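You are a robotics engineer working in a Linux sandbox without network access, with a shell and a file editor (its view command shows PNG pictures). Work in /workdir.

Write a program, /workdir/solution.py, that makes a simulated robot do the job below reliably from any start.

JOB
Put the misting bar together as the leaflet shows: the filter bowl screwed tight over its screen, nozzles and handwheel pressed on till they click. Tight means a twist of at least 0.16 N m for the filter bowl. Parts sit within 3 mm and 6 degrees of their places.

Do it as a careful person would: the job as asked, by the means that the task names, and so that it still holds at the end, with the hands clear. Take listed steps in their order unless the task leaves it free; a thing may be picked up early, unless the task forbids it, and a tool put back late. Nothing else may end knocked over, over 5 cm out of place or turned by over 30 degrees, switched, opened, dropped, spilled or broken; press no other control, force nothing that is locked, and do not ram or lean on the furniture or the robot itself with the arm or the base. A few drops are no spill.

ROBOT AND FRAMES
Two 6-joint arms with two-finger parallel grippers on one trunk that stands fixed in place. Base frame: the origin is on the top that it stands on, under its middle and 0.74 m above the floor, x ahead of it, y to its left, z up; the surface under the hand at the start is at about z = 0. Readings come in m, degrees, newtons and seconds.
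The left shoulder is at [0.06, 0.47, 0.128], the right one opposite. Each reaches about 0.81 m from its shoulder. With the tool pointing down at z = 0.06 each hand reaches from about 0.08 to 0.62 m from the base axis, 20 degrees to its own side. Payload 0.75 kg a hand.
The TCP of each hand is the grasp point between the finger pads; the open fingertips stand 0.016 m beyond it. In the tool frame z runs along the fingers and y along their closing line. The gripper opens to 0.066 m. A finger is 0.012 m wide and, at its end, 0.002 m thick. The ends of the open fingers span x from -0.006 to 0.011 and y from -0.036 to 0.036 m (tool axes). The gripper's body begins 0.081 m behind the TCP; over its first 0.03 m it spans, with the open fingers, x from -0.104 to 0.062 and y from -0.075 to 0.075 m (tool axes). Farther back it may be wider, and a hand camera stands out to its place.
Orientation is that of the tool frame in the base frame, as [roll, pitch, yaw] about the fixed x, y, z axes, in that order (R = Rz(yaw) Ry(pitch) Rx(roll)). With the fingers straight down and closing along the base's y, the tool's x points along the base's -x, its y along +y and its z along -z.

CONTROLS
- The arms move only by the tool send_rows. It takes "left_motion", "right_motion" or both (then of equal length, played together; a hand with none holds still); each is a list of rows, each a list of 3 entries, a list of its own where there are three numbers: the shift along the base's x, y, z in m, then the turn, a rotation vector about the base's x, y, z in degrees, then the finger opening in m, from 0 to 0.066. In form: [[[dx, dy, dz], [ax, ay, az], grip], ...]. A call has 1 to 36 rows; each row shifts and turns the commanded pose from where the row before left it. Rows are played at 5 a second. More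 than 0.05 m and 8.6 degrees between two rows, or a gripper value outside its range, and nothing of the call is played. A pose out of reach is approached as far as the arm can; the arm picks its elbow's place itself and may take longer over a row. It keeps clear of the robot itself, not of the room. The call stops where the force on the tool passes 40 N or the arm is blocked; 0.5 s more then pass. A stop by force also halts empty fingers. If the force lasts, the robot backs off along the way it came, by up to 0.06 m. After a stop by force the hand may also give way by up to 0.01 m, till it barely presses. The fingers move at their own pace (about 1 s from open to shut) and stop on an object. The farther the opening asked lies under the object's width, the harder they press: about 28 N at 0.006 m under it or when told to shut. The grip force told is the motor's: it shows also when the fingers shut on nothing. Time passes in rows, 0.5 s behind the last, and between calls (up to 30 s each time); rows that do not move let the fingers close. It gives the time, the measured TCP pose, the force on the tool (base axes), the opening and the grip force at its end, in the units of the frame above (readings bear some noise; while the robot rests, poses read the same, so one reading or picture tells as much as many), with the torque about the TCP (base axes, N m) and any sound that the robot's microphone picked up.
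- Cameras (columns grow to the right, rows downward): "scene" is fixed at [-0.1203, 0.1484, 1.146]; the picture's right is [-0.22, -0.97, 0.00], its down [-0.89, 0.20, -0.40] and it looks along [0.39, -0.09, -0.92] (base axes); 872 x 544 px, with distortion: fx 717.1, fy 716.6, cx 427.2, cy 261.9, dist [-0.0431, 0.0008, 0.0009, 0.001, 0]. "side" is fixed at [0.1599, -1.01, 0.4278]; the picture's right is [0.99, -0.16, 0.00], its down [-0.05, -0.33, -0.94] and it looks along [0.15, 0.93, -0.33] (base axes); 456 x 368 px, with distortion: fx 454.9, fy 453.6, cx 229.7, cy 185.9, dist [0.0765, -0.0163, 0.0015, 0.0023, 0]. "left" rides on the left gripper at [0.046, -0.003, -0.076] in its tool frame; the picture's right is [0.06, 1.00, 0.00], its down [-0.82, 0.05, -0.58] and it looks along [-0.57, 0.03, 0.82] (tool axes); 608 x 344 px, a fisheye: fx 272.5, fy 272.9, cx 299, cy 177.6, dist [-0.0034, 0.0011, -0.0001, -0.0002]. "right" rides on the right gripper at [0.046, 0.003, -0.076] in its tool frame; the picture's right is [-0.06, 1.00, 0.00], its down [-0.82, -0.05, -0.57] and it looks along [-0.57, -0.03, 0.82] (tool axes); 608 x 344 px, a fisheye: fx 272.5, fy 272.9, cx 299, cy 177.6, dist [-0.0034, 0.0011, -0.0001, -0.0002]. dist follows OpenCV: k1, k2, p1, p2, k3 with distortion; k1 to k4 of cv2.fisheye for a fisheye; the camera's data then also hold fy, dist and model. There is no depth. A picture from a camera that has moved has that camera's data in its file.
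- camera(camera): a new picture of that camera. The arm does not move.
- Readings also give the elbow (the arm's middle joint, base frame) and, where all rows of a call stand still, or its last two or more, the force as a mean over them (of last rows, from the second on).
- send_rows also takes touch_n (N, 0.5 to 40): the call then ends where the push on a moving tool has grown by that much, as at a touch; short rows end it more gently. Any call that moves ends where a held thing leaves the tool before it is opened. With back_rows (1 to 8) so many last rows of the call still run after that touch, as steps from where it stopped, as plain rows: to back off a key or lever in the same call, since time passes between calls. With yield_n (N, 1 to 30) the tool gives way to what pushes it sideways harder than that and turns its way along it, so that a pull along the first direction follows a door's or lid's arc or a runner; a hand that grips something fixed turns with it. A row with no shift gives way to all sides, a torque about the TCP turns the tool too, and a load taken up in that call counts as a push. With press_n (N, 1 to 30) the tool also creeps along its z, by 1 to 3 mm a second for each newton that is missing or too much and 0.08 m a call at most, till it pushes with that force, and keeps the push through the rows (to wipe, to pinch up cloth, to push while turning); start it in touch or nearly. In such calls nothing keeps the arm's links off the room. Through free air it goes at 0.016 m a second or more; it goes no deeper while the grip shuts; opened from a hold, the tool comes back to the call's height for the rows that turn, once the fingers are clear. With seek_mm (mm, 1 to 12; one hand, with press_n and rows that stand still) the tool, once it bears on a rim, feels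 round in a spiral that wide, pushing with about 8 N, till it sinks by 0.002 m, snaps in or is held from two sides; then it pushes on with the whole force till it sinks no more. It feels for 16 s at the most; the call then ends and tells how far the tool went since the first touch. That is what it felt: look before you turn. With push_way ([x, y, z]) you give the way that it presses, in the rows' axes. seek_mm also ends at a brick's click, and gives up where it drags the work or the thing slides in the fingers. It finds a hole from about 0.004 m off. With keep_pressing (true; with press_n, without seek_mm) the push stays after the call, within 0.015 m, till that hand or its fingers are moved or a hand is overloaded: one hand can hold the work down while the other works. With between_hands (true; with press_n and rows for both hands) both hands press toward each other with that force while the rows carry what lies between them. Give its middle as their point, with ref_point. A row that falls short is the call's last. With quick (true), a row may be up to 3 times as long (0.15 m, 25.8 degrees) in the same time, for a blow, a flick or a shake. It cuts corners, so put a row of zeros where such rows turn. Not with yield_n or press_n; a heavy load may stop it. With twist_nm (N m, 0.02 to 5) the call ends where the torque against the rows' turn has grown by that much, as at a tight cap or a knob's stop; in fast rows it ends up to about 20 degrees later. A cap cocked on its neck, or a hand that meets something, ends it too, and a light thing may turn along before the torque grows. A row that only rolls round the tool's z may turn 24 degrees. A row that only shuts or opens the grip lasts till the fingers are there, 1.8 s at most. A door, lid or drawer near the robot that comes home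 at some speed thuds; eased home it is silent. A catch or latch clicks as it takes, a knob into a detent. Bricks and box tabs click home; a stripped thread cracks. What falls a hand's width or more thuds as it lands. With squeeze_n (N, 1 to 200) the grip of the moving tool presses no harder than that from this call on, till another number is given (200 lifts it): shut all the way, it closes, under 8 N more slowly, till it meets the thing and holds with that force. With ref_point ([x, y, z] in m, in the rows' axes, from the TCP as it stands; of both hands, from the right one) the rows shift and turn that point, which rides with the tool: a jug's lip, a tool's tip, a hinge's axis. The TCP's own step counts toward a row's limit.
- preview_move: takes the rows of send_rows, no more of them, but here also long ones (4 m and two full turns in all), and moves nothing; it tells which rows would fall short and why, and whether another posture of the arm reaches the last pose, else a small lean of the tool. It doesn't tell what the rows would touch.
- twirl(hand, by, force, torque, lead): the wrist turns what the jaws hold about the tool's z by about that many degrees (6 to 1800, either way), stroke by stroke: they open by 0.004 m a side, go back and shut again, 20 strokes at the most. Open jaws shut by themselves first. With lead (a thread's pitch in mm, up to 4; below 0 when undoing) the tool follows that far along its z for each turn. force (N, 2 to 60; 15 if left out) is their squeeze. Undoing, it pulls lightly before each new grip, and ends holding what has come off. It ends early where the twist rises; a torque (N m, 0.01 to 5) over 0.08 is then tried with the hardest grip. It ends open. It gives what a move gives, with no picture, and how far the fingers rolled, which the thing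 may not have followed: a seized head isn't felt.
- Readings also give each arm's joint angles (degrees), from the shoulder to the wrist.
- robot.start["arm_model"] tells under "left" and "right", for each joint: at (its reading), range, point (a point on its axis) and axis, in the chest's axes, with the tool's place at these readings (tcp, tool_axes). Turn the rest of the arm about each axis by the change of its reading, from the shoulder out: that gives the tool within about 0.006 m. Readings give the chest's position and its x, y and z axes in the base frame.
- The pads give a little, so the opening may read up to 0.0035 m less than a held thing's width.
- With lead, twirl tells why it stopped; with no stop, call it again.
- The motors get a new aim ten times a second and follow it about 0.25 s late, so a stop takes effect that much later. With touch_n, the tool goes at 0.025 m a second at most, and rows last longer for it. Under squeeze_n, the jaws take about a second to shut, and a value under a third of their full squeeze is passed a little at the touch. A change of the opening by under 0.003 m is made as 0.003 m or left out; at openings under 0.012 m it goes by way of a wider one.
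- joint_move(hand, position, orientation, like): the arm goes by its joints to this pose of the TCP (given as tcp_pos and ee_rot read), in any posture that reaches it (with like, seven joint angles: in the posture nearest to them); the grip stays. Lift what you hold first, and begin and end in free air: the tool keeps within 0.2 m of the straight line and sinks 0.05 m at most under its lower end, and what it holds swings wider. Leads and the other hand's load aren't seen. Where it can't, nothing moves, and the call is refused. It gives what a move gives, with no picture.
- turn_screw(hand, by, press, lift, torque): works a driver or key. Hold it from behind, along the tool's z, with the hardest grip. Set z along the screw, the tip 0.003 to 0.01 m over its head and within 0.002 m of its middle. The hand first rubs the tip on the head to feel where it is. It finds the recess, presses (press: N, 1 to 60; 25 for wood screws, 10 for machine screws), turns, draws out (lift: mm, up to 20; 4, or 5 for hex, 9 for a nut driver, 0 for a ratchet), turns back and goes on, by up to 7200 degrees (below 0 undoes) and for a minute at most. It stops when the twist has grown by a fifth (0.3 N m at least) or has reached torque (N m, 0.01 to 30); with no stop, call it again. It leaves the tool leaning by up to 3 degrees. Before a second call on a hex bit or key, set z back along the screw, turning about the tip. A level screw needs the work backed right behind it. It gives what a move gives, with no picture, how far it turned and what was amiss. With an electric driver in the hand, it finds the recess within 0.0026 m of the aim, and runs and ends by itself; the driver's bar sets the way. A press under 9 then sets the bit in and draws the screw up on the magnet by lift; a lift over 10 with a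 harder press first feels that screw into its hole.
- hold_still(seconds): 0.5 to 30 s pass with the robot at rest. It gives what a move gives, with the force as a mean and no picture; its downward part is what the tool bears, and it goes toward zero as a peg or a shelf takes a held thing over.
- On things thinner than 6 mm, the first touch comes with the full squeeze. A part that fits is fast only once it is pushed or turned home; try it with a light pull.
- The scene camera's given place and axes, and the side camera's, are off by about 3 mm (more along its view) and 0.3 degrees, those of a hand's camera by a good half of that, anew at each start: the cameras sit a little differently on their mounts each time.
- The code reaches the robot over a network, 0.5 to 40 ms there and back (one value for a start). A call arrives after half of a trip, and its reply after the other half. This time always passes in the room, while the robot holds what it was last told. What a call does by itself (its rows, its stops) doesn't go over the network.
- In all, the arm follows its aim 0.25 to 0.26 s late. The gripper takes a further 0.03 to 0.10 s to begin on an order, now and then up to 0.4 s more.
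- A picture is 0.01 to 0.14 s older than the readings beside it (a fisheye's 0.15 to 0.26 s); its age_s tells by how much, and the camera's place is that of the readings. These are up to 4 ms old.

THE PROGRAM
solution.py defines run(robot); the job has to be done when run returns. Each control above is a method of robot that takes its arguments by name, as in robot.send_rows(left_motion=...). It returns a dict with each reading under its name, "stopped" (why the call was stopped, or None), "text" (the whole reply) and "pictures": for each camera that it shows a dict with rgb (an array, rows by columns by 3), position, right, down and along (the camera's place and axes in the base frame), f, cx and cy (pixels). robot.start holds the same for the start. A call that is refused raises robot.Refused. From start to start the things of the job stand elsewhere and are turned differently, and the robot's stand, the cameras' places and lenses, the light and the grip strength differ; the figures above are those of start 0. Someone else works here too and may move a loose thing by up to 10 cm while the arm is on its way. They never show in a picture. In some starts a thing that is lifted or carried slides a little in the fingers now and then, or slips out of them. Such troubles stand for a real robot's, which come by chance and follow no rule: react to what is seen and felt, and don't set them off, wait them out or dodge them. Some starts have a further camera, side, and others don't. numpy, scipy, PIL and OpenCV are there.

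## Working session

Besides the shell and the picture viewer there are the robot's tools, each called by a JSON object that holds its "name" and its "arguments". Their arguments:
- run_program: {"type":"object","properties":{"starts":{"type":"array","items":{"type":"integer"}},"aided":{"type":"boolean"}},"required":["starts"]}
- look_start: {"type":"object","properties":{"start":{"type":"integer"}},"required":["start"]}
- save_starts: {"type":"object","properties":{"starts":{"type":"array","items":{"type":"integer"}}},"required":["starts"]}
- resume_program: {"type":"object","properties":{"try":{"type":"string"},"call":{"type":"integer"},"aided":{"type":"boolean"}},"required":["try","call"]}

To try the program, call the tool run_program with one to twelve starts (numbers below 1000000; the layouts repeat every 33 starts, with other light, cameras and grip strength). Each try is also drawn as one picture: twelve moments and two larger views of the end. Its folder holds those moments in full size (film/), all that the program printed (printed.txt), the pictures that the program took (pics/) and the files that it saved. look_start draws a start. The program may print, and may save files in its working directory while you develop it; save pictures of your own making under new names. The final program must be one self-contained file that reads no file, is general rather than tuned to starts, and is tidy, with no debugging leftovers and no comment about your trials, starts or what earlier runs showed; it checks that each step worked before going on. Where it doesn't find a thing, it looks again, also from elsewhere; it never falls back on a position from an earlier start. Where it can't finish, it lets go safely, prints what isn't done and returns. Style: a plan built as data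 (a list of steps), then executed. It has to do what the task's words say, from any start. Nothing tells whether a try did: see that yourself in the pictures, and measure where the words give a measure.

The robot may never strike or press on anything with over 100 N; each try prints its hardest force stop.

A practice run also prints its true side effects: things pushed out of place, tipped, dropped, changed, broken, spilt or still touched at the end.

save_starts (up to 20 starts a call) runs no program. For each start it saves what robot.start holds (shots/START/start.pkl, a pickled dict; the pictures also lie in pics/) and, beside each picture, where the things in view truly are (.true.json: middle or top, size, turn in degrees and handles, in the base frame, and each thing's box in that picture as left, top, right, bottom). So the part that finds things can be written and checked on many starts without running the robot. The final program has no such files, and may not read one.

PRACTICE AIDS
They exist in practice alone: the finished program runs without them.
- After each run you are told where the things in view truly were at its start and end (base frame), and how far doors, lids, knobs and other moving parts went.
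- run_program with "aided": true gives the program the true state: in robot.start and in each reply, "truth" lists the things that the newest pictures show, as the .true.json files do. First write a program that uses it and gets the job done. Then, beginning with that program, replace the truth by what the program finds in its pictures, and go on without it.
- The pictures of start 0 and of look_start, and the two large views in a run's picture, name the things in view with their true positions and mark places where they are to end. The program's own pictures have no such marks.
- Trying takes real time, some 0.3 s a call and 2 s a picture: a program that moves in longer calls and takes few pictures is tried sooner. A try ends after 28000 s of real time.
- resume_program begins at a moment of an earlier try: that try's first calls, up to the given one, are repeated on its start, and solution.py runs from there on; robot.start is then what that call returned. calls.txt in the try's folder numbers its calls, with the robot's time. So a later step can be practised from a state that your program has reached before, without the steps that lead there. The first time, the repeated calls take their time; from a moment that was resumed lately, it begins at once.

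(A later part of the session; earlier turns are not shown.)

```bash
cd /workdir/dev && cat kin.py world.py rig.py
```

```text
from core import *


def spin(axis, angle):
    return Rotation.from_rotvec(np.multiply.outer(angle, axis)).as_matrix()


def wrap(angle):
    return (angle + np.pi) % (2 * np.pi) - np.pi


class Chain:
    """The kinematics of one arm; joint angles are in radians, one row a posture."""

    def __init__(self, start, name):
        model = start["arm_model"][name]
        point = np.array(model["point"])
        upper = point[3] - point[1]
        self.sense = np.sign(model["axis"][0][2])
        self.shoulder = point[1] + np.round(start["chest position"], 3)
        self.upper, self.fore = np.linalg.norm(upper), np.linalg.norm(point[5] - point[3])
        self.hand = np.linalg.norm(model["tcp"] - point[5])
        heading = self.sense * np.radians(model["at"][0])
        self.crook = np.arctan2(upper[:2] @ [np.cos(heading), np.sin(heading)], upper[2]) - np.radians(model["at"][1])
        self.limits = np.radians(np.delete(model["range"], 2, 0))

    def forward(self, Q):
        """The joints' points and axes, and the tool's poses."""
        Q = np.atleast_2d(Q)
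        roll, pitch = UP * self.sense, np.array([0.0, 1, 0])
        links = [(roll, 0 * UP), (pitch, self.upper * np.array([np.sin(self.crook), 0, np.cos(self.crook)])),
                 (pitch, self.fore * UP), (roll, 0 * UP), (pitch, 0 * UP), (roll, self.hand * UP)]
        R, p = np.tile(np.eye(3), (len(Q), 1, 1)), np.tile(self.shoulder, (len(Q), 1))
        points, axes = [], []
        for angle, (axis, link) in zip(Q.T, links):
            points.append(p)
            axes.append(R @ axis)
            R = R @ spin(axis, angle)
            p = p + R @ link
        T = np.tile(np.eye(4), (len(Q), 1, 1))
        T[:, :3, :3], T[:, :3, 3] = R, p
        return np.stack(points, 1), np.stack(axes, 1), T

    def tool(self, q):
        return self.forward(q)[2][0]

    def jacobian(self, q):
        """Turn and shift of the tool (base axes) for each joint."""
        points, axes, T = (x[0] for x in self.forward(q))
        return np.c_[axes, np.cross(axes, T[:3, 3] - points)].T

    def inverse(self, T):
        """Postures for these tool poses, elbow up and wrist bent down, and the least room any joint has left."""
        T = np.reshape(T, (-1, 4, 4))
        w = T[:, :3, 3] - self.hand * T[:, :3, 2] - self.shoulder
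        heading, far = np.arctan2(w[:, 1], w[:, 0]), np.linalg.norm(w, axis=1)
        bend = np.arccos(np.clip((far ** 2 - self.upper ** 2 - self.fore ** 2) / (2 * self.upper * self.fore), -1, 1))
        lean = np.arccos(w[:, 2] / far) - np.arctan2(self.fore * np.sin(bend), self.upper + self.fore * np.cos(bend))
        W = (spin(UP, heading) @ spin([0, 1, 0], lean + bend)).transpose(0, 2, 1) @ T[:, :3, :3]
        Q = np.stack([self.sense * heading, lean - self.crook, bend + self.crook,
                      self.sense * np.arctan2(W[:, 1, 2], W[:, 0, 2]), np.arccos(np.clip(W[:, 2, 2], -1, 1)),
                      self.sense * np.arctan2(W[:, 2, 1], -W[:, 2, 0])], 1)
        return Q, self.room(Q)

    def room(self, Q):
        """How far (radians) postures keep from the joints' ends, a straight elbow and a straight wrist."""
        lo = np.maximum(self.limits[:, 0], [-9, -9, self.crook + 0.12, -9, 0.15, -9])
        return np.minimum(Q - lo, self.limits[:, 1] - Q).min(-1)

    def weight(self, Q):
        """Roughly the torque of gravity on each joint (N m)."""
        points, axes, T = self.forward(Q)
        masses = [(1, 0.8, (points[:, 1] + points[:, 2]) / 2), (2, 0.55, 0.4 * points[:, 2] + 0.6 * points[:, 4]),
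                  (5, 0.7, points[:, 4] + T[:, :3, :3] @ [-0.02, 0, 0.09])]
        return sum((np.arange(6) <= last) * (np.cross(centre[:, None] - points, -9.81 * mass * UP) * axes).sum(2)
                   for last, mass, centre in masses)

    def read(self, reply, name):
        """The posture that best fits all of a reply's readings."""
        q = np.radians(np.delete(reply[name + "_joint angles"], 2))
        T, R = self.tool(q), Rotation.from_euler("xyz", reply[name + "_ee_rot"], degrees=True).as_matrix()
        miss = np.r_[rotvec(R @ T[:3, :3].T), reply[name + "_tcp_pos"] - T[:3, 3]]
        J, w = self.jacobian(q), np.repeat([1 / 0.001, 1 / 0.0001], 3) ** 2
        return q + np.linalg.solve(J.T * w @ J + np.eye(6) / 0.0008 ** 2, J.T @ (w * miss))
from shapes import *
from kin import *


class Prism:
    """An obstacle: a box between two corners (mm) in some frame, grown sideways by a radius."""

    def __init__(self, lo, hi, frame=np.eye(4), radius=0.0):
        lo, hi = np.array(lo) * MM, np.array(hi) * MM
        centre = frame @ pose(p=(lo + hi) / 2)
        self.back, self.half, self.radius = inv(centre), (hi - lo) / 2, radius * MM
        reach = np.abs(centre[:3, :3]) @ (self.half + [self.radius, self.radius, 0])
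        self.lo, self.hi = centre[:3, 3] - reach, centre[:3, 3] + reach

    def distance(self, X):
        x, y, z = (np.abs(apply(self.back, X)) - self.half).T
        flat = np.hypot(np.maximum(x, 0), np.maximum(y, 0)) + np.minimum(np.maximum(x, y), 0) - self.radius
        return np.hypot(np.maximum(flat, 0), np.maximum(z, 0)) + np.minimum(np.maximum(flat, z), 0)


def rod(radius, z0, z1, frame):
    return Prism([0, 0, z0], [0, 0, z1], frame, radius)


def clearance(balls, obstacles, enough=0.03):
    """The least distance of each row of balls (x, y, z, radius) from the obstacles."""
    flat = balls.reshape(-1, 4)
    lo, hi = (flat[:, :3] - flat[:, 3:] - enough).T.copy(), (flat[:, :3] + flat[:, 3:] + enough).T.copy()
    least = np.full(len(flat), enough)
    for thing in obstacles:
        near = np.flatnonzero(((lo < thing.hi[:, None]) & (hi > thing.lo[:, None])).all(0))
        if len(near):
            least[near] = np.minimum(least[near], thing.distance(flat[near, :3]) - flat[near, 3])
    return least.reshape(balls.shape[:-1]).min(-1)


def hand_balls(opening):
    """Balls that cover the gripper, with a margin that grows away from the fingertips."""
    balls = [(x, y, -98, 25) for x in (-14, 10) for y in (-57, -28, 0, 28, 57)]
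    balls += [(-86, 0, -112, 38), (-55, 0, -120, 33), (50, 0, -86, 20), (35, 0, -105, 24), (0, 0, -130, 47),
              (0, 0, -165, 47)]
    for side in (-1, 1):
        balls += [(x, side * (opening / 2 / MM + 13.5), z, 15) for x in (-19, -1, 16) for z in (-44, -60, -76)]
        for z in (16.3, 11, 4, -4, -13, -23, -34):
            k = (16.3 - z) / 51
            balls += [(x, side * (opening / 2 / MM + y), z, 1.5 + 3 * k)
                      for x in np.linspace(-1.8 - 18.3 * k, 8 + 10.1 * k, 3 + (k > 0.5)) for y in (5 * k, 2 + 22 * k)]
    return np.array(balls) * MM


def carried(T, balls):
    """The balls as they lie in each of the frames T."""
    centres = np.einsum("nij,kj->nki", T[:, :3, :3], balls[:, :3]) + T[:, None, :3, 3]
    return np.concatenate([centres, np.broadcast_to(balls[:, 3:], centres.shape[:2] + (1,))], 2)


def arm_balls(chain, Q, tool_balls):
    """Balls that cover the arm in each posture: the upper arm's five first, then forearm and tool."""
    points, axes, T = chain.forward(Q)
    shoulder, elbow, wrist = points[:, 1], points[:, 2], points[:, 4]
    corner = elbow - np.sin(chain.crook) * np.cross(axes[:, 1], elbow - shoulder)
    links = [(shoulder, corner, t, 0.055) for t in (0.4, 0.55, 0.7, 0.85, 1)]
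    links += [(elbow, wrist, t, 0.05 if t < 0.8 else 0.06) for t in np.linspace(0, 1, 8)]
    balls = np.stack([np.c_[a + (b - a) * t, np.full(len(T), r)] for a, b, t, r in links], 1)
    return np.concatenate([balls, carried(T, tool_balls)], 1)


TABLE = Prism([-2000, -2000, -500], [2000, 2000, 0])
FIXTURES = [Prism([-2000, 645, 0], [2000, 900, 2000]), rod(62, 0, 25, at()), rod(32, 0, 1100, at())]


def stand(chain):
    """The foot and the shoulder housing of an arm."""
    foot = pose(p=chain.shoulder * [1, 1, 0])
    return [rod(105, 0, 14, foot), rod(68, 0, 160, foot), Prism([-170, -55, 0], [0, 55, 75], foot)]


def route(start, goal, waypoints, is_free):
    """The shortest chain of postures from start to goal by way of the waypoints whose every leg is free, or None."""
    nodes = np.vstack([start, goal, waypoints])
    cost = np.linalg.norm((nodes[:, None] - nodes) * [1, 1, 0.8, 0.4, 0.5, 0.3], axis=2) + 0.15
    checked = set()
    for _ in range(150):
        before = dijkstra(cost, indices=0, return_predecessors=True)[1]
        if before[1] < 0:
            break
        path = [1]
        while path[0]:
            path.insert(0, before[path[0]])
        for a, b in zip(path, path[1:]):
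            if (a, b) not in checked and not is_free(nodes[a], nodes[b]):
                cost[a, b] = cost[b, a] = np.inf
                break
            checked.add((a, b))
        else:
            return nodes[path]
    return None
from world import *
from log import *

HANDS = ("left", "right")


class Trouble(Exception):
    """A step did not go as meant."""


class Gauge:
    """A Kalman filter for the joints' zero errors, the cameras' mounts and the pipe's place."""

    SLOT = {"left": 0, "right": 12, "scene": 24, "pipe": 30}

    def __init__(self, start, chains):
        self.chains, self.x = chains, np.zeros(36)
        self.mounts = {name: inv(chain.tool(chain.read(start, name))) @ View(start["pictures"][name]).given
                       for name, chain in chains.items()}
        arm = [np.diag(np.radians([1, 0.7, 1, 2.5, 2.5, 2.5]) ** 2), doubt_about([0, 0, 0], 0.25, 0.002)]
        self.cov = block_diag(*arm, *arm, doubt_about([0, 0, 0], 0.35, 0.004), np.zeros((6, 6)))
        self.pipe_guess = None

    def share(self, name, x, skip=0):
        first = self.SLOT[name] + skip
        return (self.x if x is None else x)[first:first + 6]

    def offsets(self, name, x=None):
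        return self.share(name, x)

    def mount(self, name, x=None):
        return self.mounts[name] @ nudge(self.share(name, x, 6))

    def pipe(self, x=None):
        return self.pipe_guess @ nudge(self.share("pipe", x))

    def camera(self, view, x=None):
        if view.name == "scene":
            return view.given @ nudge(self.share("scene", x))
        chain = self.chains[view.name]
        return chain.tool(view.read + self.offsets(view.name, x)) @ self.mount(view.name, x)

    def loosen_pipe(self, angle, shift, guess=None):
        """Allow for the pipe having turned (degrees) and slid (m) on the table, or begin anew from a guess."""
        if guess is not None:
            self.pipe_guess, self.x[30:], self.cov[30:], self.cov[:, 30:] = guess, 0, 0, 0
        self.cov[30:, 30:] += np.diag(np.array([1e-4, 1e-4, np.radians(angle), shift, shift, 1e-5]) ** 2)

    def slope(self, predict, origin, x):
        v = gap(origin, predict(x))
        return v, np.stack([gap(origin, predict(x + d)) - v for d in np.eye(36) * 1e-6], 1) / 1e-6

    def sight(self, view, solids, predict, blur, least, **how):
        """Fit solids to a picture where predict(x) expects them, and learn from the fit if it scores enough."""
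        prior = predict(self.x)
        H = self.slope(predict, prior, self.x)[1]
        fit = locate(view, solids, prior, 2 * H @ self.cov @ H.T + 4 * blur, **how)
        if fit.score >= least:
            soften = np.linalg.inv(np.eye(6) + fit.info @ blur)
            info, pull, x = soften @ fit.info, soften @ fit.pull, self.x
            for _ in range(2):
                v, H = self.slope(predict, fit.T, x)
                cov = np.linalg.solve(np.eye(36) + self.cov @ H.T @ info @ H, self.cov)
                x = self.x + cov @ H.T @ (pull - info @ (v + H @ (self.x - x)))
            self.x, self.cov = x, (cov + cov.T) / 2
        return fit


def between(A, B, shares):
    """Poses on the straight way from A to B."""
    w = rotvec(B[:3, :3] @ A[:3, :3].T)
    return np.array([pose(turn(w * s) @ A[:3, :3], A[:3, 3] + (B[:3, 3] - A[:3, 3]) * s) for s in shares])


class Arm:
    """Moves one arm to true postures, allowing for its joints' zero errors, give and friction."""

    GIVE = np.radians([0.2, 0.185, 0.17, 0.7, 0.8, 0.6])
    FRICTION = np.radians([0.24, 0.05, 0.15, 0.1, 0.12, 0.28])
    LOAD_FRICTION = np.radians([0, 0.11, 0.1, 0, 0, 0])
    WIDEST = 0.066

    def __init__(self, robot, name, gauge):
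        self.robot, self.name, self.gauge, self.chain = robot, name, gauge, gauge.chains[name]
        self.side, self.trim, self.push = np.zeros(6), np.zeros(6), np.zeros(3)
        self.grip, self.clicks, self.other, self.held = self.WIDEST, 0, None, None
        self.note(robot.start)
        self.lose_aim()

    @property
    def q(self):
        return self.read + self.gauge.offsets(self.name)

    @property
    def tool(self):
        return self.chain.tool(self.q)

    @property
    def goal(self):
        return self.wanted + self.gauge.offsets(self.name)

    @property
    def target(self):
        return self.chain.tool(self.goal)

    def note(self, reply):
        self.reply, self.read = reply, self.chain.read(reply, self.name)
        self.opening = reply[self.name + "_opening"]
        self.clicks += any(line.startswith("heard") and ("snap" in line or "click" in line)
                           for line in reply["text"].splitlines())
        said(self)  #dbg

    def lose_aim(self):
        """After a stop the commanded pose is known only roughly, till regain_aim sets it afresh."""
        self.aim, self.wanted, self.aim_known = self.chain.tool(self.read), self.read, False
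        self.trim, self.push = np.zeros(6), np.zeros(3)

    def regain_aim(self):
        if not self.aim_known:
            self.side, self.trim = np.zeros(6), np.zeros(6)
            q = self.commands(self.read[None], self.side, np.zeros((1, 3)))[0]
            T = self.chain.tool(q)
            try:
                self.note(self.robot.joint_move(
                    hand=self.name, position=T[:3, 3].tolist(), like=np.degrees(np.insert(q, 2, 0)).tolist(),
                    orientation=Rotation.from_matrix(T[:3, :3]).as_euler("xyz", degrees=True).tolist()))
            except self.robot.Refused:
                return
            self.aim, self.wanted, self.aim_known = T, self.read, True
            self.check(self.reply["stopped"])

    def check(self, stopped):
        """A stop sets the commanded poses of both arms to the measured ones."""
        if stopped:
            self.other.read = self.other.chain.read(self.reply, self.other.name)
            self.lose_aim()
            self.other.lose_aim()
            raise Trouble(stopped)

    def commands(self, reads, sides, pushes):
        """The joint aims that bring the readings there while the tool pushes with these forces."""
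        points, axes, T = self.chain.forward(reads)
        load = self.chain.weight(reads) - np.einsum("nji,ni->nj", np.cross(axes, T[:, None, :3, 3] - points), pushes)
        return reads - self.GIVE * load + sides * (self.FRICTION + self.LOAD_FRICTION * np.abs(load)) + self.trim

    def send(self, aims, rest=0, **how):
        """Play rows through these commanded poses, then so many rows at rest. Rows count to a tenth of a millimetre."""
        rows = []
        for T in aims:
            v = gap(self.aim, T)
            for left in range(1 + int(max(np.linalg.norm(v[3:]) / 0.049, np.linalg.norm(v[:3]) / 0.148)), 0, -1):
                shift = np.round((T[:3, 3] - self.aim[:3, 3]) / left, 4)
                w = np.round(np.degrees(rotvec(T[:3, :3] @ self.aim[:3, :3].T)) / left, 2)
                rows.append([shift.tolist(), w.tolist(), self.grip])
                self.aim = pose(turn(np.radians(w)) @ self.aim[:3, :3], self.aim[:3, 3] + shift)
        rows += [[[0, 0, 0], [0, 0, 0], self.grip]] * rest
        for first in range(0, len(rows), 36):
            try:
                self.note(self.robot.send_rows(**{self.name + "_motion": rows[first:first + 36]}, **how))
            except self.robot.Refused as refusal:
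                self.check(str(refusal))
            self.check(self.reply["stopped"])

    def follow(self, Q, push=(0, 0, 0), rest=2, **how):
        """Go through true postures, one a row, while the tool's push changes evenly to the one given."""
        reads, sides = Q - self.gauge.offsets(self.name), []
        for step in np.diff(np.vstack([self.wanted, reads]), axis=0):
            self.side = np.where(np.abs(step) > 3e-4, np.sign(step), self.side)
            sides.append(self.side)
        pushes = np.linspace(self.push, push, len(Q) + 1)[1:]
        self.wanted, self.push = reads[-1], pushes[-1]
        self.send(self.chain.forward(self.commands(reads, np.array(sides), pushes))[2], rest, **how)

    def roll(self, degrees, step=8.0, **how):
        """Turn the wrist about the tool's z, keeping the push."""
        change = np.eye(6)[5] * self.chain.sense * np.radians(degrees)
        shares = np.linspace(0, 1, 2 + int(abs(degrees) / step))[1:, None]
        self.follow(self.goal + change * shares, self.push, **how)

    def swing(self, q, rest=2):
        """Go evenly in all joints, easing in and out."""
        start = self.goal
        rows = 2 + int(np.linalg.norm((q - start) * [14, 14, 13, 9, 10, 9]))
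        self.trim = self.trim * 0.7 ** (rows - 2)
        share = np.linspace(0, 1, rows + 1)[1:, None]
        self.follow(start + (q - start) * (share - 0.1 * np.sin(2 * np.pi * share)), rest=rest)

    def slide(self, T, step=0.012, push=(0, 0, 0), rest=2):
        """Take the tool along a straight line, by at most so much a row."""
        start = self.target
        v = gap(start, T)
        rows = 1 + int(max(np.linalg.norm(v[3:]) / step, np.linalg.norm(v[:3]) * 0.2 / step,
                           np.linalg.norm(push - self.push) / 5))
        Q, room = self.chain.inverse(between(start, T, np.linspace(0, 1, rows + 1)[1:]))
        if room.min() < -0.1 or np.abs(np.diff(np.vstack([self.goal, Q]), axis=0)).max() > 0.8:
            raise Trouble("the way leaves the arm's reach")
        self.follow(Q, push, rest)

    def miss(self, point):
        """How far a point of the tool (in its frame) lies from where it is wanted."""
        return apply(self.tool, point) - apply(self.target, point)

    def settle(self, point, way=-UP, near=0.9 * MM):
        """Bring that point of the tool onto its line of approach. The joints stick in small moves, so each try backs
        off and comes in again."""
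        T = self.target
        for _ in range(5):
            miss = self.miss(point)
            if np.linalg.norm(miss - 0.6 * way * (miss @ way)) < near:
                break
            change = -0.6 * np.linalg.pinv(self.chain.jacobian(self.q), 0.02)[:, 3:] @ miss
            self.trim = self.trim + change
            if abs(change[0]) > 3e-4:
                self.side = np.r_[np.sign(change[0]), self.side[1:]]
            self.follow(self.chain.inverse([pose(p=-way * back * MM) @ T for back in (6, 12, 12, 6, 0)])[0])

    def fingers_to(self, opening, **how):
        self.grip = float(np.clip(opening, 0, self.WIDEST))
        self.send([], rest=2, **how)
```

```bash
cd /workdir/dev && cat kinds.py see.py bench.py
```

```text
from world import *


class Sort:
    """A sort of thing that can be looked for: its solids, the colours that tell it, the point that the first of them
    centres on, how far it reaches from there, and the poses that it may rest in with that point over the origin."""

    def __init__(self, name, solids, colours, middle, reach, rests):
        self.name, self.solids, self.colours = name, solids, colours
        self.middle, self.reach, self.rests = np.array(middle) * MM, reach * MM, rests


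def headings(middle, count, span=2 * np.pi):
    return [about_z(span * k / count) @ at(-middle[0], -middle[1]) for k in range(count)]


BOARD = Sort("parts board", [block([-110, -100, 0], [110, 100, 8], WOOD, rim=True)], [WOOD], [0, 0, 8], 150,
             headings([0, 0], 24, np.pi))
LEAFLET = Sort("leaflet", [Hull([(-99, -211, 3), (-99, 211, 3), (54, 211, 268), (54, -211, 268), (96, 170, 0),
                                 (96, -170, 0)], WHITE, [(0, 1), (1, 2), (2, 3), (3, 0)])], [WHITE], [-22, 0, 135], 270,
               [about_z(a) @ at(22) for a in np.radians(range(-48, 49, 8))])


Grip = namedtuple("Grip", "height width slants depth", defaults=[11])


class Kind(Sort):
    """A sort of part, turned about its z. In mm from its foot: the profile and its creases, rods (radius, from, to)
    that cover it, and its grips. It may rest at the given tilts, most likely at the first."""

    def __init__(self, name, colour, profile, creases, bulk, grips, tilts):
        self.profile, self.creases, self.bulk, self.grips = profile, creases, bulk, grips
        body, = solids = self.solids_at(np.eye(4))
        self.length, self.radius = body.z.max(), body.r.max()
        super().__init__(name, solids, [colour], UP * self.length / 2 / MM, np.hypot(self.length / 2, self.radius) / MM, [])
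        for tilt in tilts:
            R = turn([0, np.radians(tilt), 0])
            rest = pose(R, [-R[0] @ self.middle, 0, self.drop(R)])
            self.rests += [T @ rest for T in headings([0, 0], 18 if tilt % 180 else 1)]

    def drop(self, R):
        """How far the lowest point lies under the foot's middle when the part is turned by R."""
        body = self.solids[0]
        return (body.r * np.hypot(R[2, 0], R[2, 1]) - body.z * R[2, 2]).max()

    def solids_at(self, T):
        return [Lathe(self.profile, T, self.creases)]

    def rods(self, T):
        return [rod(radius, z0, z1, T) for radius, z0, z1 in self.bulk]

    def balls(self, T):
        balls = [(0, 0, z, radius) for radius, z0, z1 in self.bulk
                 for z in np.linspace(z0 + radius / 2, z1 - radius / 2, 1 + int((z1 - z0) / radius))]
        return carried(T[None], np.array(balls) * MM)[0]


def plain(colour, *points):
    return [(r, z, colour) for r, z in points]


WHEEL = Kind("handwheel", RED,
             plain(RED, (0, 12), (4.5, 12), (4.5, 0), (10.6, 0), (10.6, 15.3), (19.3, 15.3), (19.3, 24.7), (0, 27)),
             [2, 3, 5, 6], [(11, 0, 16), (20, 15, 27)], [Grip(20.5, 39, (0, 90)), Grip(6, 21, (150, 180))], (0, 180, 60, 90))
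SCREEN = Kind("filter screen", BLUE,
              [(8.6, 9, BLUE), (8.6, 0, BLUE), (12.5, 0, BLUE), (12.5, 9, BLUE), (12, 9, MESH), (12, 27.7, BLUE),
               (12.5, 27.7, BLUE), (12.5, 30.7, BLUE), (12, 30.7, MESH), (12, 49.4, BLUE), (12.5, 49.4, BLUE),
               (12.5, 58, BLUE), (8.6, 58, BLUE), (8.6, 49.4, MESH), (8.6, 9, NONE)],
              [1, 2, 3, 6, 7, 10, 11, 12, 13], [(13, 0, 58)], [Grip(53, 25, (0, 110), 13)], (0, 90))
BOWL = Kind("filter bowl", BLUE,
            [(0, 14, CLEAR), (18, 14, BLUE), (18, 0, BLUE), (21.7, 0, BLUE), (21.7, 13.4, BLUE), (20.4, 13.4, CLEAR),
             (20.4, 60.5, CLEAR), (18, 63, CLEAR), (0, 63, NONE)],
            [2, 3, 4, 6], [(22, 0, 63)], [Grip(36, 41, (0, 110)), Grip(6, 43, (150, 180))], (0, 180, 91))
RISER = Kind("riser", BLACK,
             plain(BLACK, (0, 0), (3.5, 0), (5.7, 5), (5.7, 26), (8.3, 26), (8.3, 33), (5.8, 33), (5.8, 78), (4.9, 78),
                   (4.9, 86), (2.8, 90), (0, 90)),
             [1, 2, 4, 5, 7, 10], [(6, 0, 90), (8.5, 26, 33)], [Grip(42, 11.6, (0, 110))], (0, 93))
NOZZLE = Kind("nozzle", ORANGE,
              plain(ORANGE, (0, 12), (5, 12), (5, 2), (6.4, 0), (9.9, 0), (9.9, 15.1), (2.7, 21.3), (2.7, 26),
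                    (6.9, 29.5), (6.9, 30), (0, 30)),
              [3, 4, 5, 9], [(10, 0, 17), (7, 17, 30)], [Grip(8.5, 20, (0, 135))], (90, 0, 180))
KINDS = (WHEEL, SCREEN, BOWL, RISER, NOZZLE)
CUP = [Lathe(plain(WOOD, (11, 0), (11, 16), (6.5, 16), (6.5, 0)), creases=[])]


class Part:
    """A part and its pose: in the base frame while loose, in the tool's while held, in the pipe's once fitted."""

    def __init__(self, kind, T, score=1.0):
        self.kind, self.T, self.score, self.grip = kind, T, score, kind.grips[0]

    @property
    def middle(self):
        return apply(self.T, self.kind.middle)

    @property
    def upright(self):
        return self.T[2, 2] > 0.9
from kinds import *
from log import *

TOP = np.array([[-0.125, -0.55], [0.67, 0.65]])
NEAR = 0.14
HUES = {RED: (2, 16, 0.42, 9), ORANGE: (37, 17, 0.39, 9), BRASS: (67, 14, 0.4, 9), BLUE: (-118, 28, 0.17, 9),
        WOOD: (44, 24, 0.16, 0.39)}


def on_table(X):
    return ((X[..., :2] > TOP[0]) & (X[..., :2] < TOP[1])).all(-1)


def ramp(x, width):
    return np.clip(0.5 + x / width, 0, 1)


def shifted(T, shift):
    return pose(p=shift) @ T


def grow(mask, cells):
    return cv2.dilate(mask.astype(np.uint8), cv2.getStructuringElement(cv2.MORPH_ELLIPSE, (2 * cells + 1,) * 2)) > 0


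def pixel_rays(view):
    """Rays through every third pixel, in the camera's frame."""
    if not hasattr(view, "coarse"):
        view.coarse = view.rays(np.stack(np.meshgrid(np.arange(1, view.w + 1, 3), np.arange(1, view.h + 1, 3)), -1))
    return view.coarse


def hide(view, solids=(), T=np.eye(4), balls=np.zeros((0, 4))):
    """Leave out of the picture what lies behind these solids and balls, whose frame is T in the camera's."""
    rays, eye = pixel_rays(view), inv(T)[:3, 3]
    D, way = rays.reshape(-1, 3) @ T[:3, :3], balls[:, :3] - eye
    hidden = np.isfinite(cast(solids, eye, D)[0])
    hidden |= (D @ way.T > np.sqrt(np.maximum((way ** 2).sum(1) - balls[:, 3] ** 2, 0))).any(1)
    view.free[grow(np.kron(hidden.reshape(rays.shape[:2]), np.ones((3, 3))), 3)[:view.h, :view.w]] = 0
    view.slopes.clear()


def hide_fingers(view, hulls):
    """The same for the fingers, given in the camera's frame, with a narrow margin."""
    for hull in hulls:
        a, b = (hull.corners[i] for i in np.triu_indices(len(hull.corners), 1))
        X = np.vstack([a + (b - a) * t for t in np.linspace(0, 1, 5)])
        outline = cv2.convexHull(view.project(X[X[:, 2] > 0]).round().astype(np.int32))
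        cv2.fillConvexPoly(view.free, outline, 0)
        cv2.polylines(view.free, [outline], True, 0, 4)
    view.slopes.clear()


def table_grey(view):
    """The colour in which a camera shows the grey table top."""
    D, eye = pixel_rays(view) @ view.given[:3, :3].T, view.given[:3, 3]
    seen = on_table(eye + D * eye[2] / np.maximum(-D[..., 2:], 1e-6))
    rgb = cv2.resize(view.img, seen.shape[::-1], interpolation=cv2.INTER_AREA)[seen]
    tints = (rgb + 1) / (rgb.mean(1, keepdims=True) + 1)
    grey = np.median(tints, 0)
    for _ in range(3):
        grey = np.median(tints[np.argsort(np.abs(tints - grey).sum(1))[:len(tints) // 2]], 0)
    return grey


class Chart:
    """A picture, taken from the pose C, laid flat on the table between two corners."""

    def __init__(self, view, C, lo, hi, cell):
        x, y = (np.arange(a, b, cell) for a, b in zip(lo, hi))
        self.X = np.stack(np.meshgrid(x, y, [0.008], indexing="ij"), -1)[:, :, 0]
        self.view, self.eye, self.cell, self.maps = view, C[:3, 3], cell, {}
        self.uv = view.project(apply(inv(C), self.X))
        self.feat, self.known = sample(view.feat, self.uv), sample(view.free, self.uv) > 0.9

    def likeness(self, colour):
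        """How much each cell looks like a colour, from 0 to 1. Small things count by how they stand out."""
        if colour not in self.maps:
            light, a, b = np.moveaxis(self.feat, 2, 0)
            strength, square = np.hypot(a, b), np.ones((25, 25), np.uint8)
            if colour == BLACK:
                around = cv2.morphologyEx(light * self.known, cv2.MORPH_CLOSE, square)
                like = ramp(around - light - 0.36, 0.3) * ramp(0.27 - strength, 0.1)
            elif colour == WHITE:
                like = ramp(light - self.view.white + 0.17, 0.12) * ramp(0.2 - strength, 0.1)
            else:
                hue, spread, least, most = HUES[colour]
                off = np.abs(wrap(np.arctan2(b, a) - np.radians(hue)))
                like = ramp(spread - np.degrees(off), 10) * ramp(np.minimum(strength - least, most - strength), 0.1)
            if colour in (ORANGE, BLUE):
                tint, share = ((a + b) * np.exp(light - self.view.level), 0.36) if colour == ORANGE else (-a - b, 0.55)
                excess = cv2.morphologyEx(tint, cv2.MORPH_TOPHAT, square)
                core = cv2.blur(like * self.known * (excess > 0.25), (3, 3)) > 0.5
                peak = cv2.dilate(excess * core, np.ones((15, 15), np.uint8))
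                like = ramp(excess / np.maximum(peak, 0.25) - share, 0.3) * (peak > 0)
            self.maps[colour] = np.float32(like * self.known * (on_table(self.X) | (colour == WHITE)))
        return self.maps[colour]

    def paint(self, solids, T, cells):
        """The colours that solids at the pose T would give to these cells."""
        X = self.X[cells]
        D = unit(X.reshape(-1, 3) - self.eye) @ T[:3, :3]
        return cast(solids, apply(inv(T), self.eye), D)[1].reshape(X.shape[:-1])

    def match(self, sort, solids, T, slack):
        """Slide a thing across the chart by up to so many cells: how well its colours then agree, and its pose."""
        painted = self.paint(solids, T, np.s_[slack:-slack, slack:-slack])
        total = np.zeros((2 * slack + 1,) * 2)
        for colour in sort.colours:
            inside = painted == colour
            around = grow(inside, 6) & ~np.isin(painted, (CLEAR, MESH))
            hit, near = (cv2.matchTemplate(self.likeness(colour), np.float32(m), cv2.TM_CCORR) for m in (inside, around))
            shown = cv2.matchTemplate(np.float32(self.known), np.float32(inside), cv2.TM_CCORR)
            total += 2 * hit / (0.8 * shown + 0.2 * inside.sum() + near + 1) / len(sort.colours)
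        step = (np.array(np.unravel_index(total.argmax(), total.shape)) - slack) * self.cell
        nearer = 1 - apply(T, sort.middle)[2] / self.eye[2]
        return total.max(), pose(p=np.r_[step * nearer, 0]) @ T


def cup_round(sort, T):
    """A riser stands only in a cup."""
    return CUP if sort is RISER and T[2, 2] > 0.9 else []


class Finder:
    """Looks for things in a picture taken from the pose C; floor gives the height of what they rest on."""

    def __init__(self, view, C, floor):
        self.view, self.C, self.eye, self.floor = view, C, C[:3, 3], floor

    def find(self, sorts, most, least=0.4, near=None):
        """Up to so many things of these sorts, which share their first colour, as (score, sort, pose), best first."""
        cell = max(1.5 * MM, min(sort.reach for sort in sorts) / 50)
        lo, hi = TOP + [[0], [0.3 * (sorts[0] is LEAFLET)]] if near is None else (near[:2] - NEAR, near[:2] + NEAR)
        chart = Chart(self.view, self.C, lo, hi, cell)
        like, found = chart.likeness(sorts[0].colours[0]), []
        width = 0.06 if sorts[0] in (LEAFLET, BOARD) else 0.005
        for _ in range(2 * most + 2):
            density = cv2.GaussianBlur(like, (0, 0), width / cell)
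            peak = np.unravel_index(density.argmax(), like.shape)
            if density[peak] < 0.1:
                break
            seed = chart.X[peak]
            score, sort, T = self.examine(sorts, seed, cell)
            like = like * (np.linalg.norm(chart.X - seed, axis=2) > 2.5 * width)
            if score > least:
                like = like * ~grow(chart.paint(sort.solids, T, np.s_[:]) != NONE, 3)
                found.append((score, sort, T))
        found.sort(key=lambda f: -f[0])
        middles = [apply(T, sort.middle) for _, sort, T in found]
        return [f for i, f in enumerate(found)
                if all(np.linalg.norm(middles[i] - other) > 0.012 for other in middles[:i])][:most]

    def shows(self, point, near=None):
        """Whether a point is in view, and near enough to another to have been searched."""
        inside = near is None or np.abs(point - near)[:2].max() < NEAR - 0.03
        return inside and sample(self.view.free, self.view.project(apply(inv(self.C), point[None])))[0] > 0.5

    def cloth(self):
        """Rods over whatever large pale thing lies on the table."""
        chart = Chart(self.view, self.C, *TOP, 0.005)
        pale = cv2.blur(chart.likeness(WHITE), (7, 7)) > 0.5
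        X = chart.X[::4, ::4][pale[::4, ::4]]
        X = X + (self.eye - X) * 0.03 / self.eye[2]
        return [rod(12, -30, 20, pose(p=x)) for x in X] if len(X) < 150 else []

    def settled(self, sort, T):
        """The pose moved along the line of sight till the thing rests on the floor."""
        if not isinstance(sort, Kind):
            return T
        middle = apply(T, sort.middle)
        floor = 0.008 if cup_round(sort, T) else self.floor(middle[None])[0]
        sight = middle - self.eye
        return pose(p=sight / sight[2] * (floor + sort.drop(T[:3, :3]) - T[2, 3])) @ T

    def doubt(self, sort, T, shift=0.003, swing=8.0):
        """The covariance of a resting thing's pose: wide where the floor under it is uneven."""
        if not isinstance(sort, Kind):
            return doubt_about(sort.middle, [0.01, 0.01, swing / 2], [2 * shift, 2 * shift, 1e-5])
        ring = np.array([about_z(a)[:3, 0] for a in range(7)]) * (sort.reach + 0.004) + apply(T, sort.middle)
        uneven, lying = np.ptp(self.floor(ring)) > 0.002, abs(T[2, 2]) < 0.9
        tilt, rise = (9, 0.004) if uneven and not cup_round(sort, T) else (0.5 + 2 * lying, 0.0007)
        return doubt_about(sort.middle, [tilt, tilt, swing if lying else 0.01], [shift, shift, rise], T[:3, :3].T)

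    def follow(self, sort, T, cov, others=None, **how):
        """Fit a thing's edges near a pose: the score and the pose."""
        others = cup_round(sort, T) if others is None else others
        fit = locate(self.view, sort.solids, inv(self.C) @ T, cov, up=T[2, :3], others=others, **how)
        return fit.score, self.C @ fit.T

    def examine(self, sorts, seed, cell):
        """The sort and pose that best explain the colour round a point of the table."""
        sight, trials = (seed - self.eye) / (seed - self.eye)[2], []
        for sort in sorts:
            top = min(max(apply(T, sort.middle)[2] for T in sort.rests) + sort.reach, 0.7 * self.eye[2])
            stretch = np.linalg.norm(sight) / (1 - 0.7 * top / self.eye[2])
            slack = int(min(sort.reach * stretch * 0.9 / cell, 30))
            half = min(sort.reach * stretch, 100 * cell) + (slack + 6) * cell
            chart = Chart(self.view, self.C, seed[:2] - half, seed[:2] + half, cell)

            def match(T):
                score, T = chart.match(sort, sort.solids + cup_round(sort, T), self.settled(sort, T), slack)
                return score - 0.1 * (abs(T[2, 2] - sort.rests[0][2, 2]) > 0.1), T

            height = [apply(T, sort.middle)[2] for T in sort.rests]
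            rough = [match(pose(p=(seed + sight * (h - seed[2])) * [1, 1, 0]) @ T) for T, h in zip(sort.rests, height)]
            trials += [(sort, *match(T)) for _, T in sorted(rough, key=lambda r: -r[0])[:4]]
        trials.sort(key=lambda t: -t[1])
        results = []
        for sort, colour_score, T in trials[:4]:
            if colour_score >= trials[0][1] - 0.15:
                T = self.settled(sort, T)
                edge_score, T = self.follow(sort, T, self.doubt(sort, T), tries=1, draws=400)
                results.append(((colour_score + edge_score) / 2, sort, T))
                TRACE.append((sort.name, round(T[2, 2], 1), round(colour_score, 2), round(edge_score, 2)))  #dbg
        return max(results, key=lambda r: r[0])
from rig import *
from see import *

PARKED = np.radians([0, -25, 95, 0, 80, 0])
CLUTTER = Prism([-2000, -2000, -500], [2000, 2000, 65])
STOCK = {WHEEL: 1, SCREEN: 1, BOWL: 1, RISER: 4, NOZZLE: 4}


def pointing(heading, lean=0.0, cant=0.0):
    """The tool's axes: fingers down, leant toward the heading and canted sideways (degrees), its camera beyond."""
    return Rotation.from_euler("ZYX", [heading, -lean, cant], degrees=True).as_matrix() @ np.diag([-1.0, 1, -1])


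class Bench:
    """What is known of the table and the arms, and how to move there."""

    def __init__(self, robot):
        self.robot, self.rng = robot, np.random.default_rng(0)
        self.gauge = Gauge(robot.start, {name: Chain(robot.start, name) for name in HANDS})
        self.arms = left, right = [Arm(robot, name, self.gauge) for name in HANDS]
        left.other, right.other = right, left
        self.greys = {name: table_grey(View(robot.start["pictures"][name])) for name in HANDS + ("scene",)}
        self.leaflet, self.boards, self.cups, self.cloth, self.loose = None, [], [], [], []
        self.fitted, self.begun, self.home, self.mishaps, self.tries = {}, set(), set(), [], 0

    @property
    def floors(self):
        plate = [] if self.gauge.pipe_guess is None else [Prism([-168, -45, 0], [183, 45, 8], self.gauge.pipe())]
        return [TABLE] + plate + [Prism([-110, -100, 0], [110, 100, 8], T) for T in self.boards]

    def floor(self, X):
        """The height of the table, board or plate under some points."""
        return 0.008 * np.any([floor.distance(X * [1, 1, 0] + UP * 0.004) < 0 for floor in self.floors], 0)

    def pipe_solids(self):
        return PIPE + [solid for part in self.fitted.values() for solid in part.kind.solids_at(part.T)]

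    def things(self, but=None):
        """All that stands on the floors; but is a loose part or a seat to leave out."""
        things = FIXTURES + self.cups + [r for part in self.loose if part is not but for r in part.kind.rods(part.T)]
        if self.leaflet is not None:
            face = self.leaflet @ at(-101) @ pose(turn([0, np.pi / 6, 0]))
            things += [Prism([0, -213, 0], [170, 213, 312], face)]
        if self.gauge.pipe_guess is not None:
            T = self.gauge.pipe()
            things += [Prism([-182, -17, 0], [180, 17, 46], T), rod(16, 0, 55, T @ at(STEM)), rod(9, 0, 80, T @ at(STEM)),
                       rod(23, 0, 68, T @ at(HEAD))] + [rod(11, 0, 71, T @ at(x)) for x in SOCKETS]
            things += [r for seat, part in self.fitted.items() if seat is not but for r in part.kind.rods(T @ part.T)]
        return things

    def obstacles(self, arm, but=None, parked=False):
        """The things and the other arm, as it stands or else parked."""
        other = arm.other
        balls = hand_balls(0)[:16] if parked or np.abs(other.goal - PARKED).max() < 0.2 else self.load(other)
        limbs = arm_balls(other.chain, PARKED if parked else other.q, balls)[0]
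        return self.things(but) + [rod(r, -r, r, at(x, y, z)) for x, y, z, r in limbs / MM] + stand(other.chain)

    def load(self, arm):
        """Balls for the gripper and what it holds."""
        return np.vstack([hand_balls(arm.opening)] + ([arm.held.kind.balls(arm.held.T)] if arm.held else []))

    def room(self, arm, Q, balls, obstacles):
        """The arm's clearance in each posture, with these balls on its tool."""
        body = arm_balls(arm.chain, Q, balls)
        own = np.linalg.norm(body[:, 13:29, None, :3] - body[:, None, :9, :3], axis=3) - body[:, 13:29, None, 3] - 0.03
        return np.minimum.reduce([clearance(body, obstacles), clearance(body[:, 9:], stand(arm.chain)), own.min((1, 2))])

    def travel(self, arm, goal):
        """Go to a posture through free air."""
        balls, obstacles = self.load(arm), self.obstacles(arm) + self.floors
        ends = np.array([arm.goal, goal])
        lists = (obstacles, [CLUTTER])
        at_ends = [self.room(arm, ends, balls, things) for things in lists]

        def is_free(a, b):
            Q = np.linspace(a, b, 3 + int(np.abs(b - a).max() / 0.03))
            away = np.linalg.norm((Q[:, None] - ends) * [1, 1, 1, 0.5, 0.5, 0.25], axis=2)
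            return all((self.room(arm, Q, balls, things) >= np.minimum(0.02, (room + 0.06 * away).min(1) - slack)).all()
                       for things, room, slack in zip(lists, at_ends, (MM, 0.01)))

        path = ends if is_free(*ends) else None
        for _ in range(3 if path is None else 0):
            lifts = [shifted(T, UP * h) for T in arm.chain.forward(ends)[2] for h in (0.03, 0.07, 0.12, 0.18)]
            Q = np.vstack([arm.chain.inverse(lifts)[0], PARKED])
            pairs = self.rng.integers(len(Q), size=(2, 50))
            Q = np.vstack([Q, np.where(self.rng.random((50, 6)) < 0.5, Q[pairs[0]], Q[pairs[1]])])
            Q = Q[(arm.chain.room(Q) > 0) & (self.room(arm, Q, balls, obstacles) > 0.01)]
            path = route(*ends, Q, is_free)
            if path is not None:
                break
        if path is None:
            raise Trouble("there is no free way for the %s arm" % arm.name)
        for i, q in enumerate(path):
            if i:
                arm.swing(q, rest=2 * (i == len(path) - 1 or not arm.aim_known))
            if not arm.aim_known and self.room(arm, arm.q, balls, obstacles)[0] > 0.015:
                arm.regain_aim()

    def lifted(self, arm, T, least=0.0):
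        """The tool's pose raised, by at least so much, till it is in free air or nothing more is gained."""
        heights, balls = np.arange(0, 0.145, 0.01), self.load(arm)
        ups = np.array([shifted(T, UP * h) for h in heights])
        Q, slack = arm.chain.inverse(ups)
        room = self.room(arm, Q, balls, self.obstacles(arm) + self.floors)
        worth = (np.minimum(room, 0.02) + 0.3 * np.minimum(clearance(carried(ups, balls), [CLUTTER]), 0.02)
                 + np.minimum(heights - least, 0) - 0.01 * heights)
        reached = (np.minimum.accumulate(slack) > min(slack[0], 0) - 0.02) & (np.abs(Q - Q[0]).max(1) < 1.2)
        return ups[np.where(reached, worth, -np.inf).argmax()]

    def rise(self, arm, least=0.0):
        T = self.lifted(arm, arm.target, least)
        if T[2, 3] > arm.target[2, 3] + MM:
            arm.slide(T)
        self.spread(arm)

    def reach(self, arm, T):
        """Bring the tool to a pose: up, across and down, with the other arm out of the way unless it holds a part."""
        if not arm.other.held:
            self.park(arm.other)
        self.rise(arm)
        above = self.lifted(arm, T)
        self.travel(arm, arm.chain.inverse(above)[0][0])
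        if above[2, 3] > T[2, 3] + MM:
            arm.slide(T)

    def spread(self, arm):
        """Open empty fingers wide, once they have room."""
        if not arm.held and arm.grip < arm.WIDEST:
            if self.room(arm, arm.q, hand_balls(arm.WIDEST), self.obstacles(arm) + self.floors)[0] > 3 * MM:
                arm.fingers_to(arm.WIDEST)

    def park(self, arm):
        if np.abs(arm.goal - PARKED).max() > 0.15:
            self.rise(arm)
            self.travel(arm, PARKED)

    def viewpoint(self, arm, point, distance, twist=0, lean=0, cant=0):
        """A free pose of the tool, as near as may be to this twist, lean and cant, that has the point well in view."""
        way = point - arm.chain.shoulder
        heading = np.degrees(np.arctan2(way[1], way[0]))
        tries = np.array([(a, b, c, d) for a in (0, -25, 25, -50, 50, -90, 90) for b in (0, -15, 15, 30, 45)
                          for c in (0, -20, 20) for d in (0, 0.04, 0.09)])
        axes = [pointing(heading + twist + a, lean + b, cant + c) for a, b, c, _ in tries]
        T = np.array([pose(R, point - R @ [0.012, 0, distance + more]) for R, more in zip(axes, tries[:, 3])])
        Q, slack = arm.chain.inverse(T)
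        room = self.room(arm, Q, self.load(arm), self.obstacles(arm, parked=True) + self.floors + [CLUTTER])
        cost = np.abs(tries) @ [0.005, 0.015, 0.015, 12] - 10 * room
        cost[(slack < 0.05) | (room < 0.012) | (np.abs(Q[:, 3]) > 2.4)] = np.inf
        return T[cost.argmin()] if np.isfinite(cost.min()) else None

    def nearest_arms(self, point):
        return sorted(self.arms, key=lambda arm: np.linalg.norm(point - arm.chain.shoulder))

    def mishaps_near(self, point):
        return sum(np.linalg.norm(point - other) < 0.03 for other in self.mishaps)

    def forget(self, seat):
        self.fitted.pop(seat, None)
        self.home.discard(seat)
```

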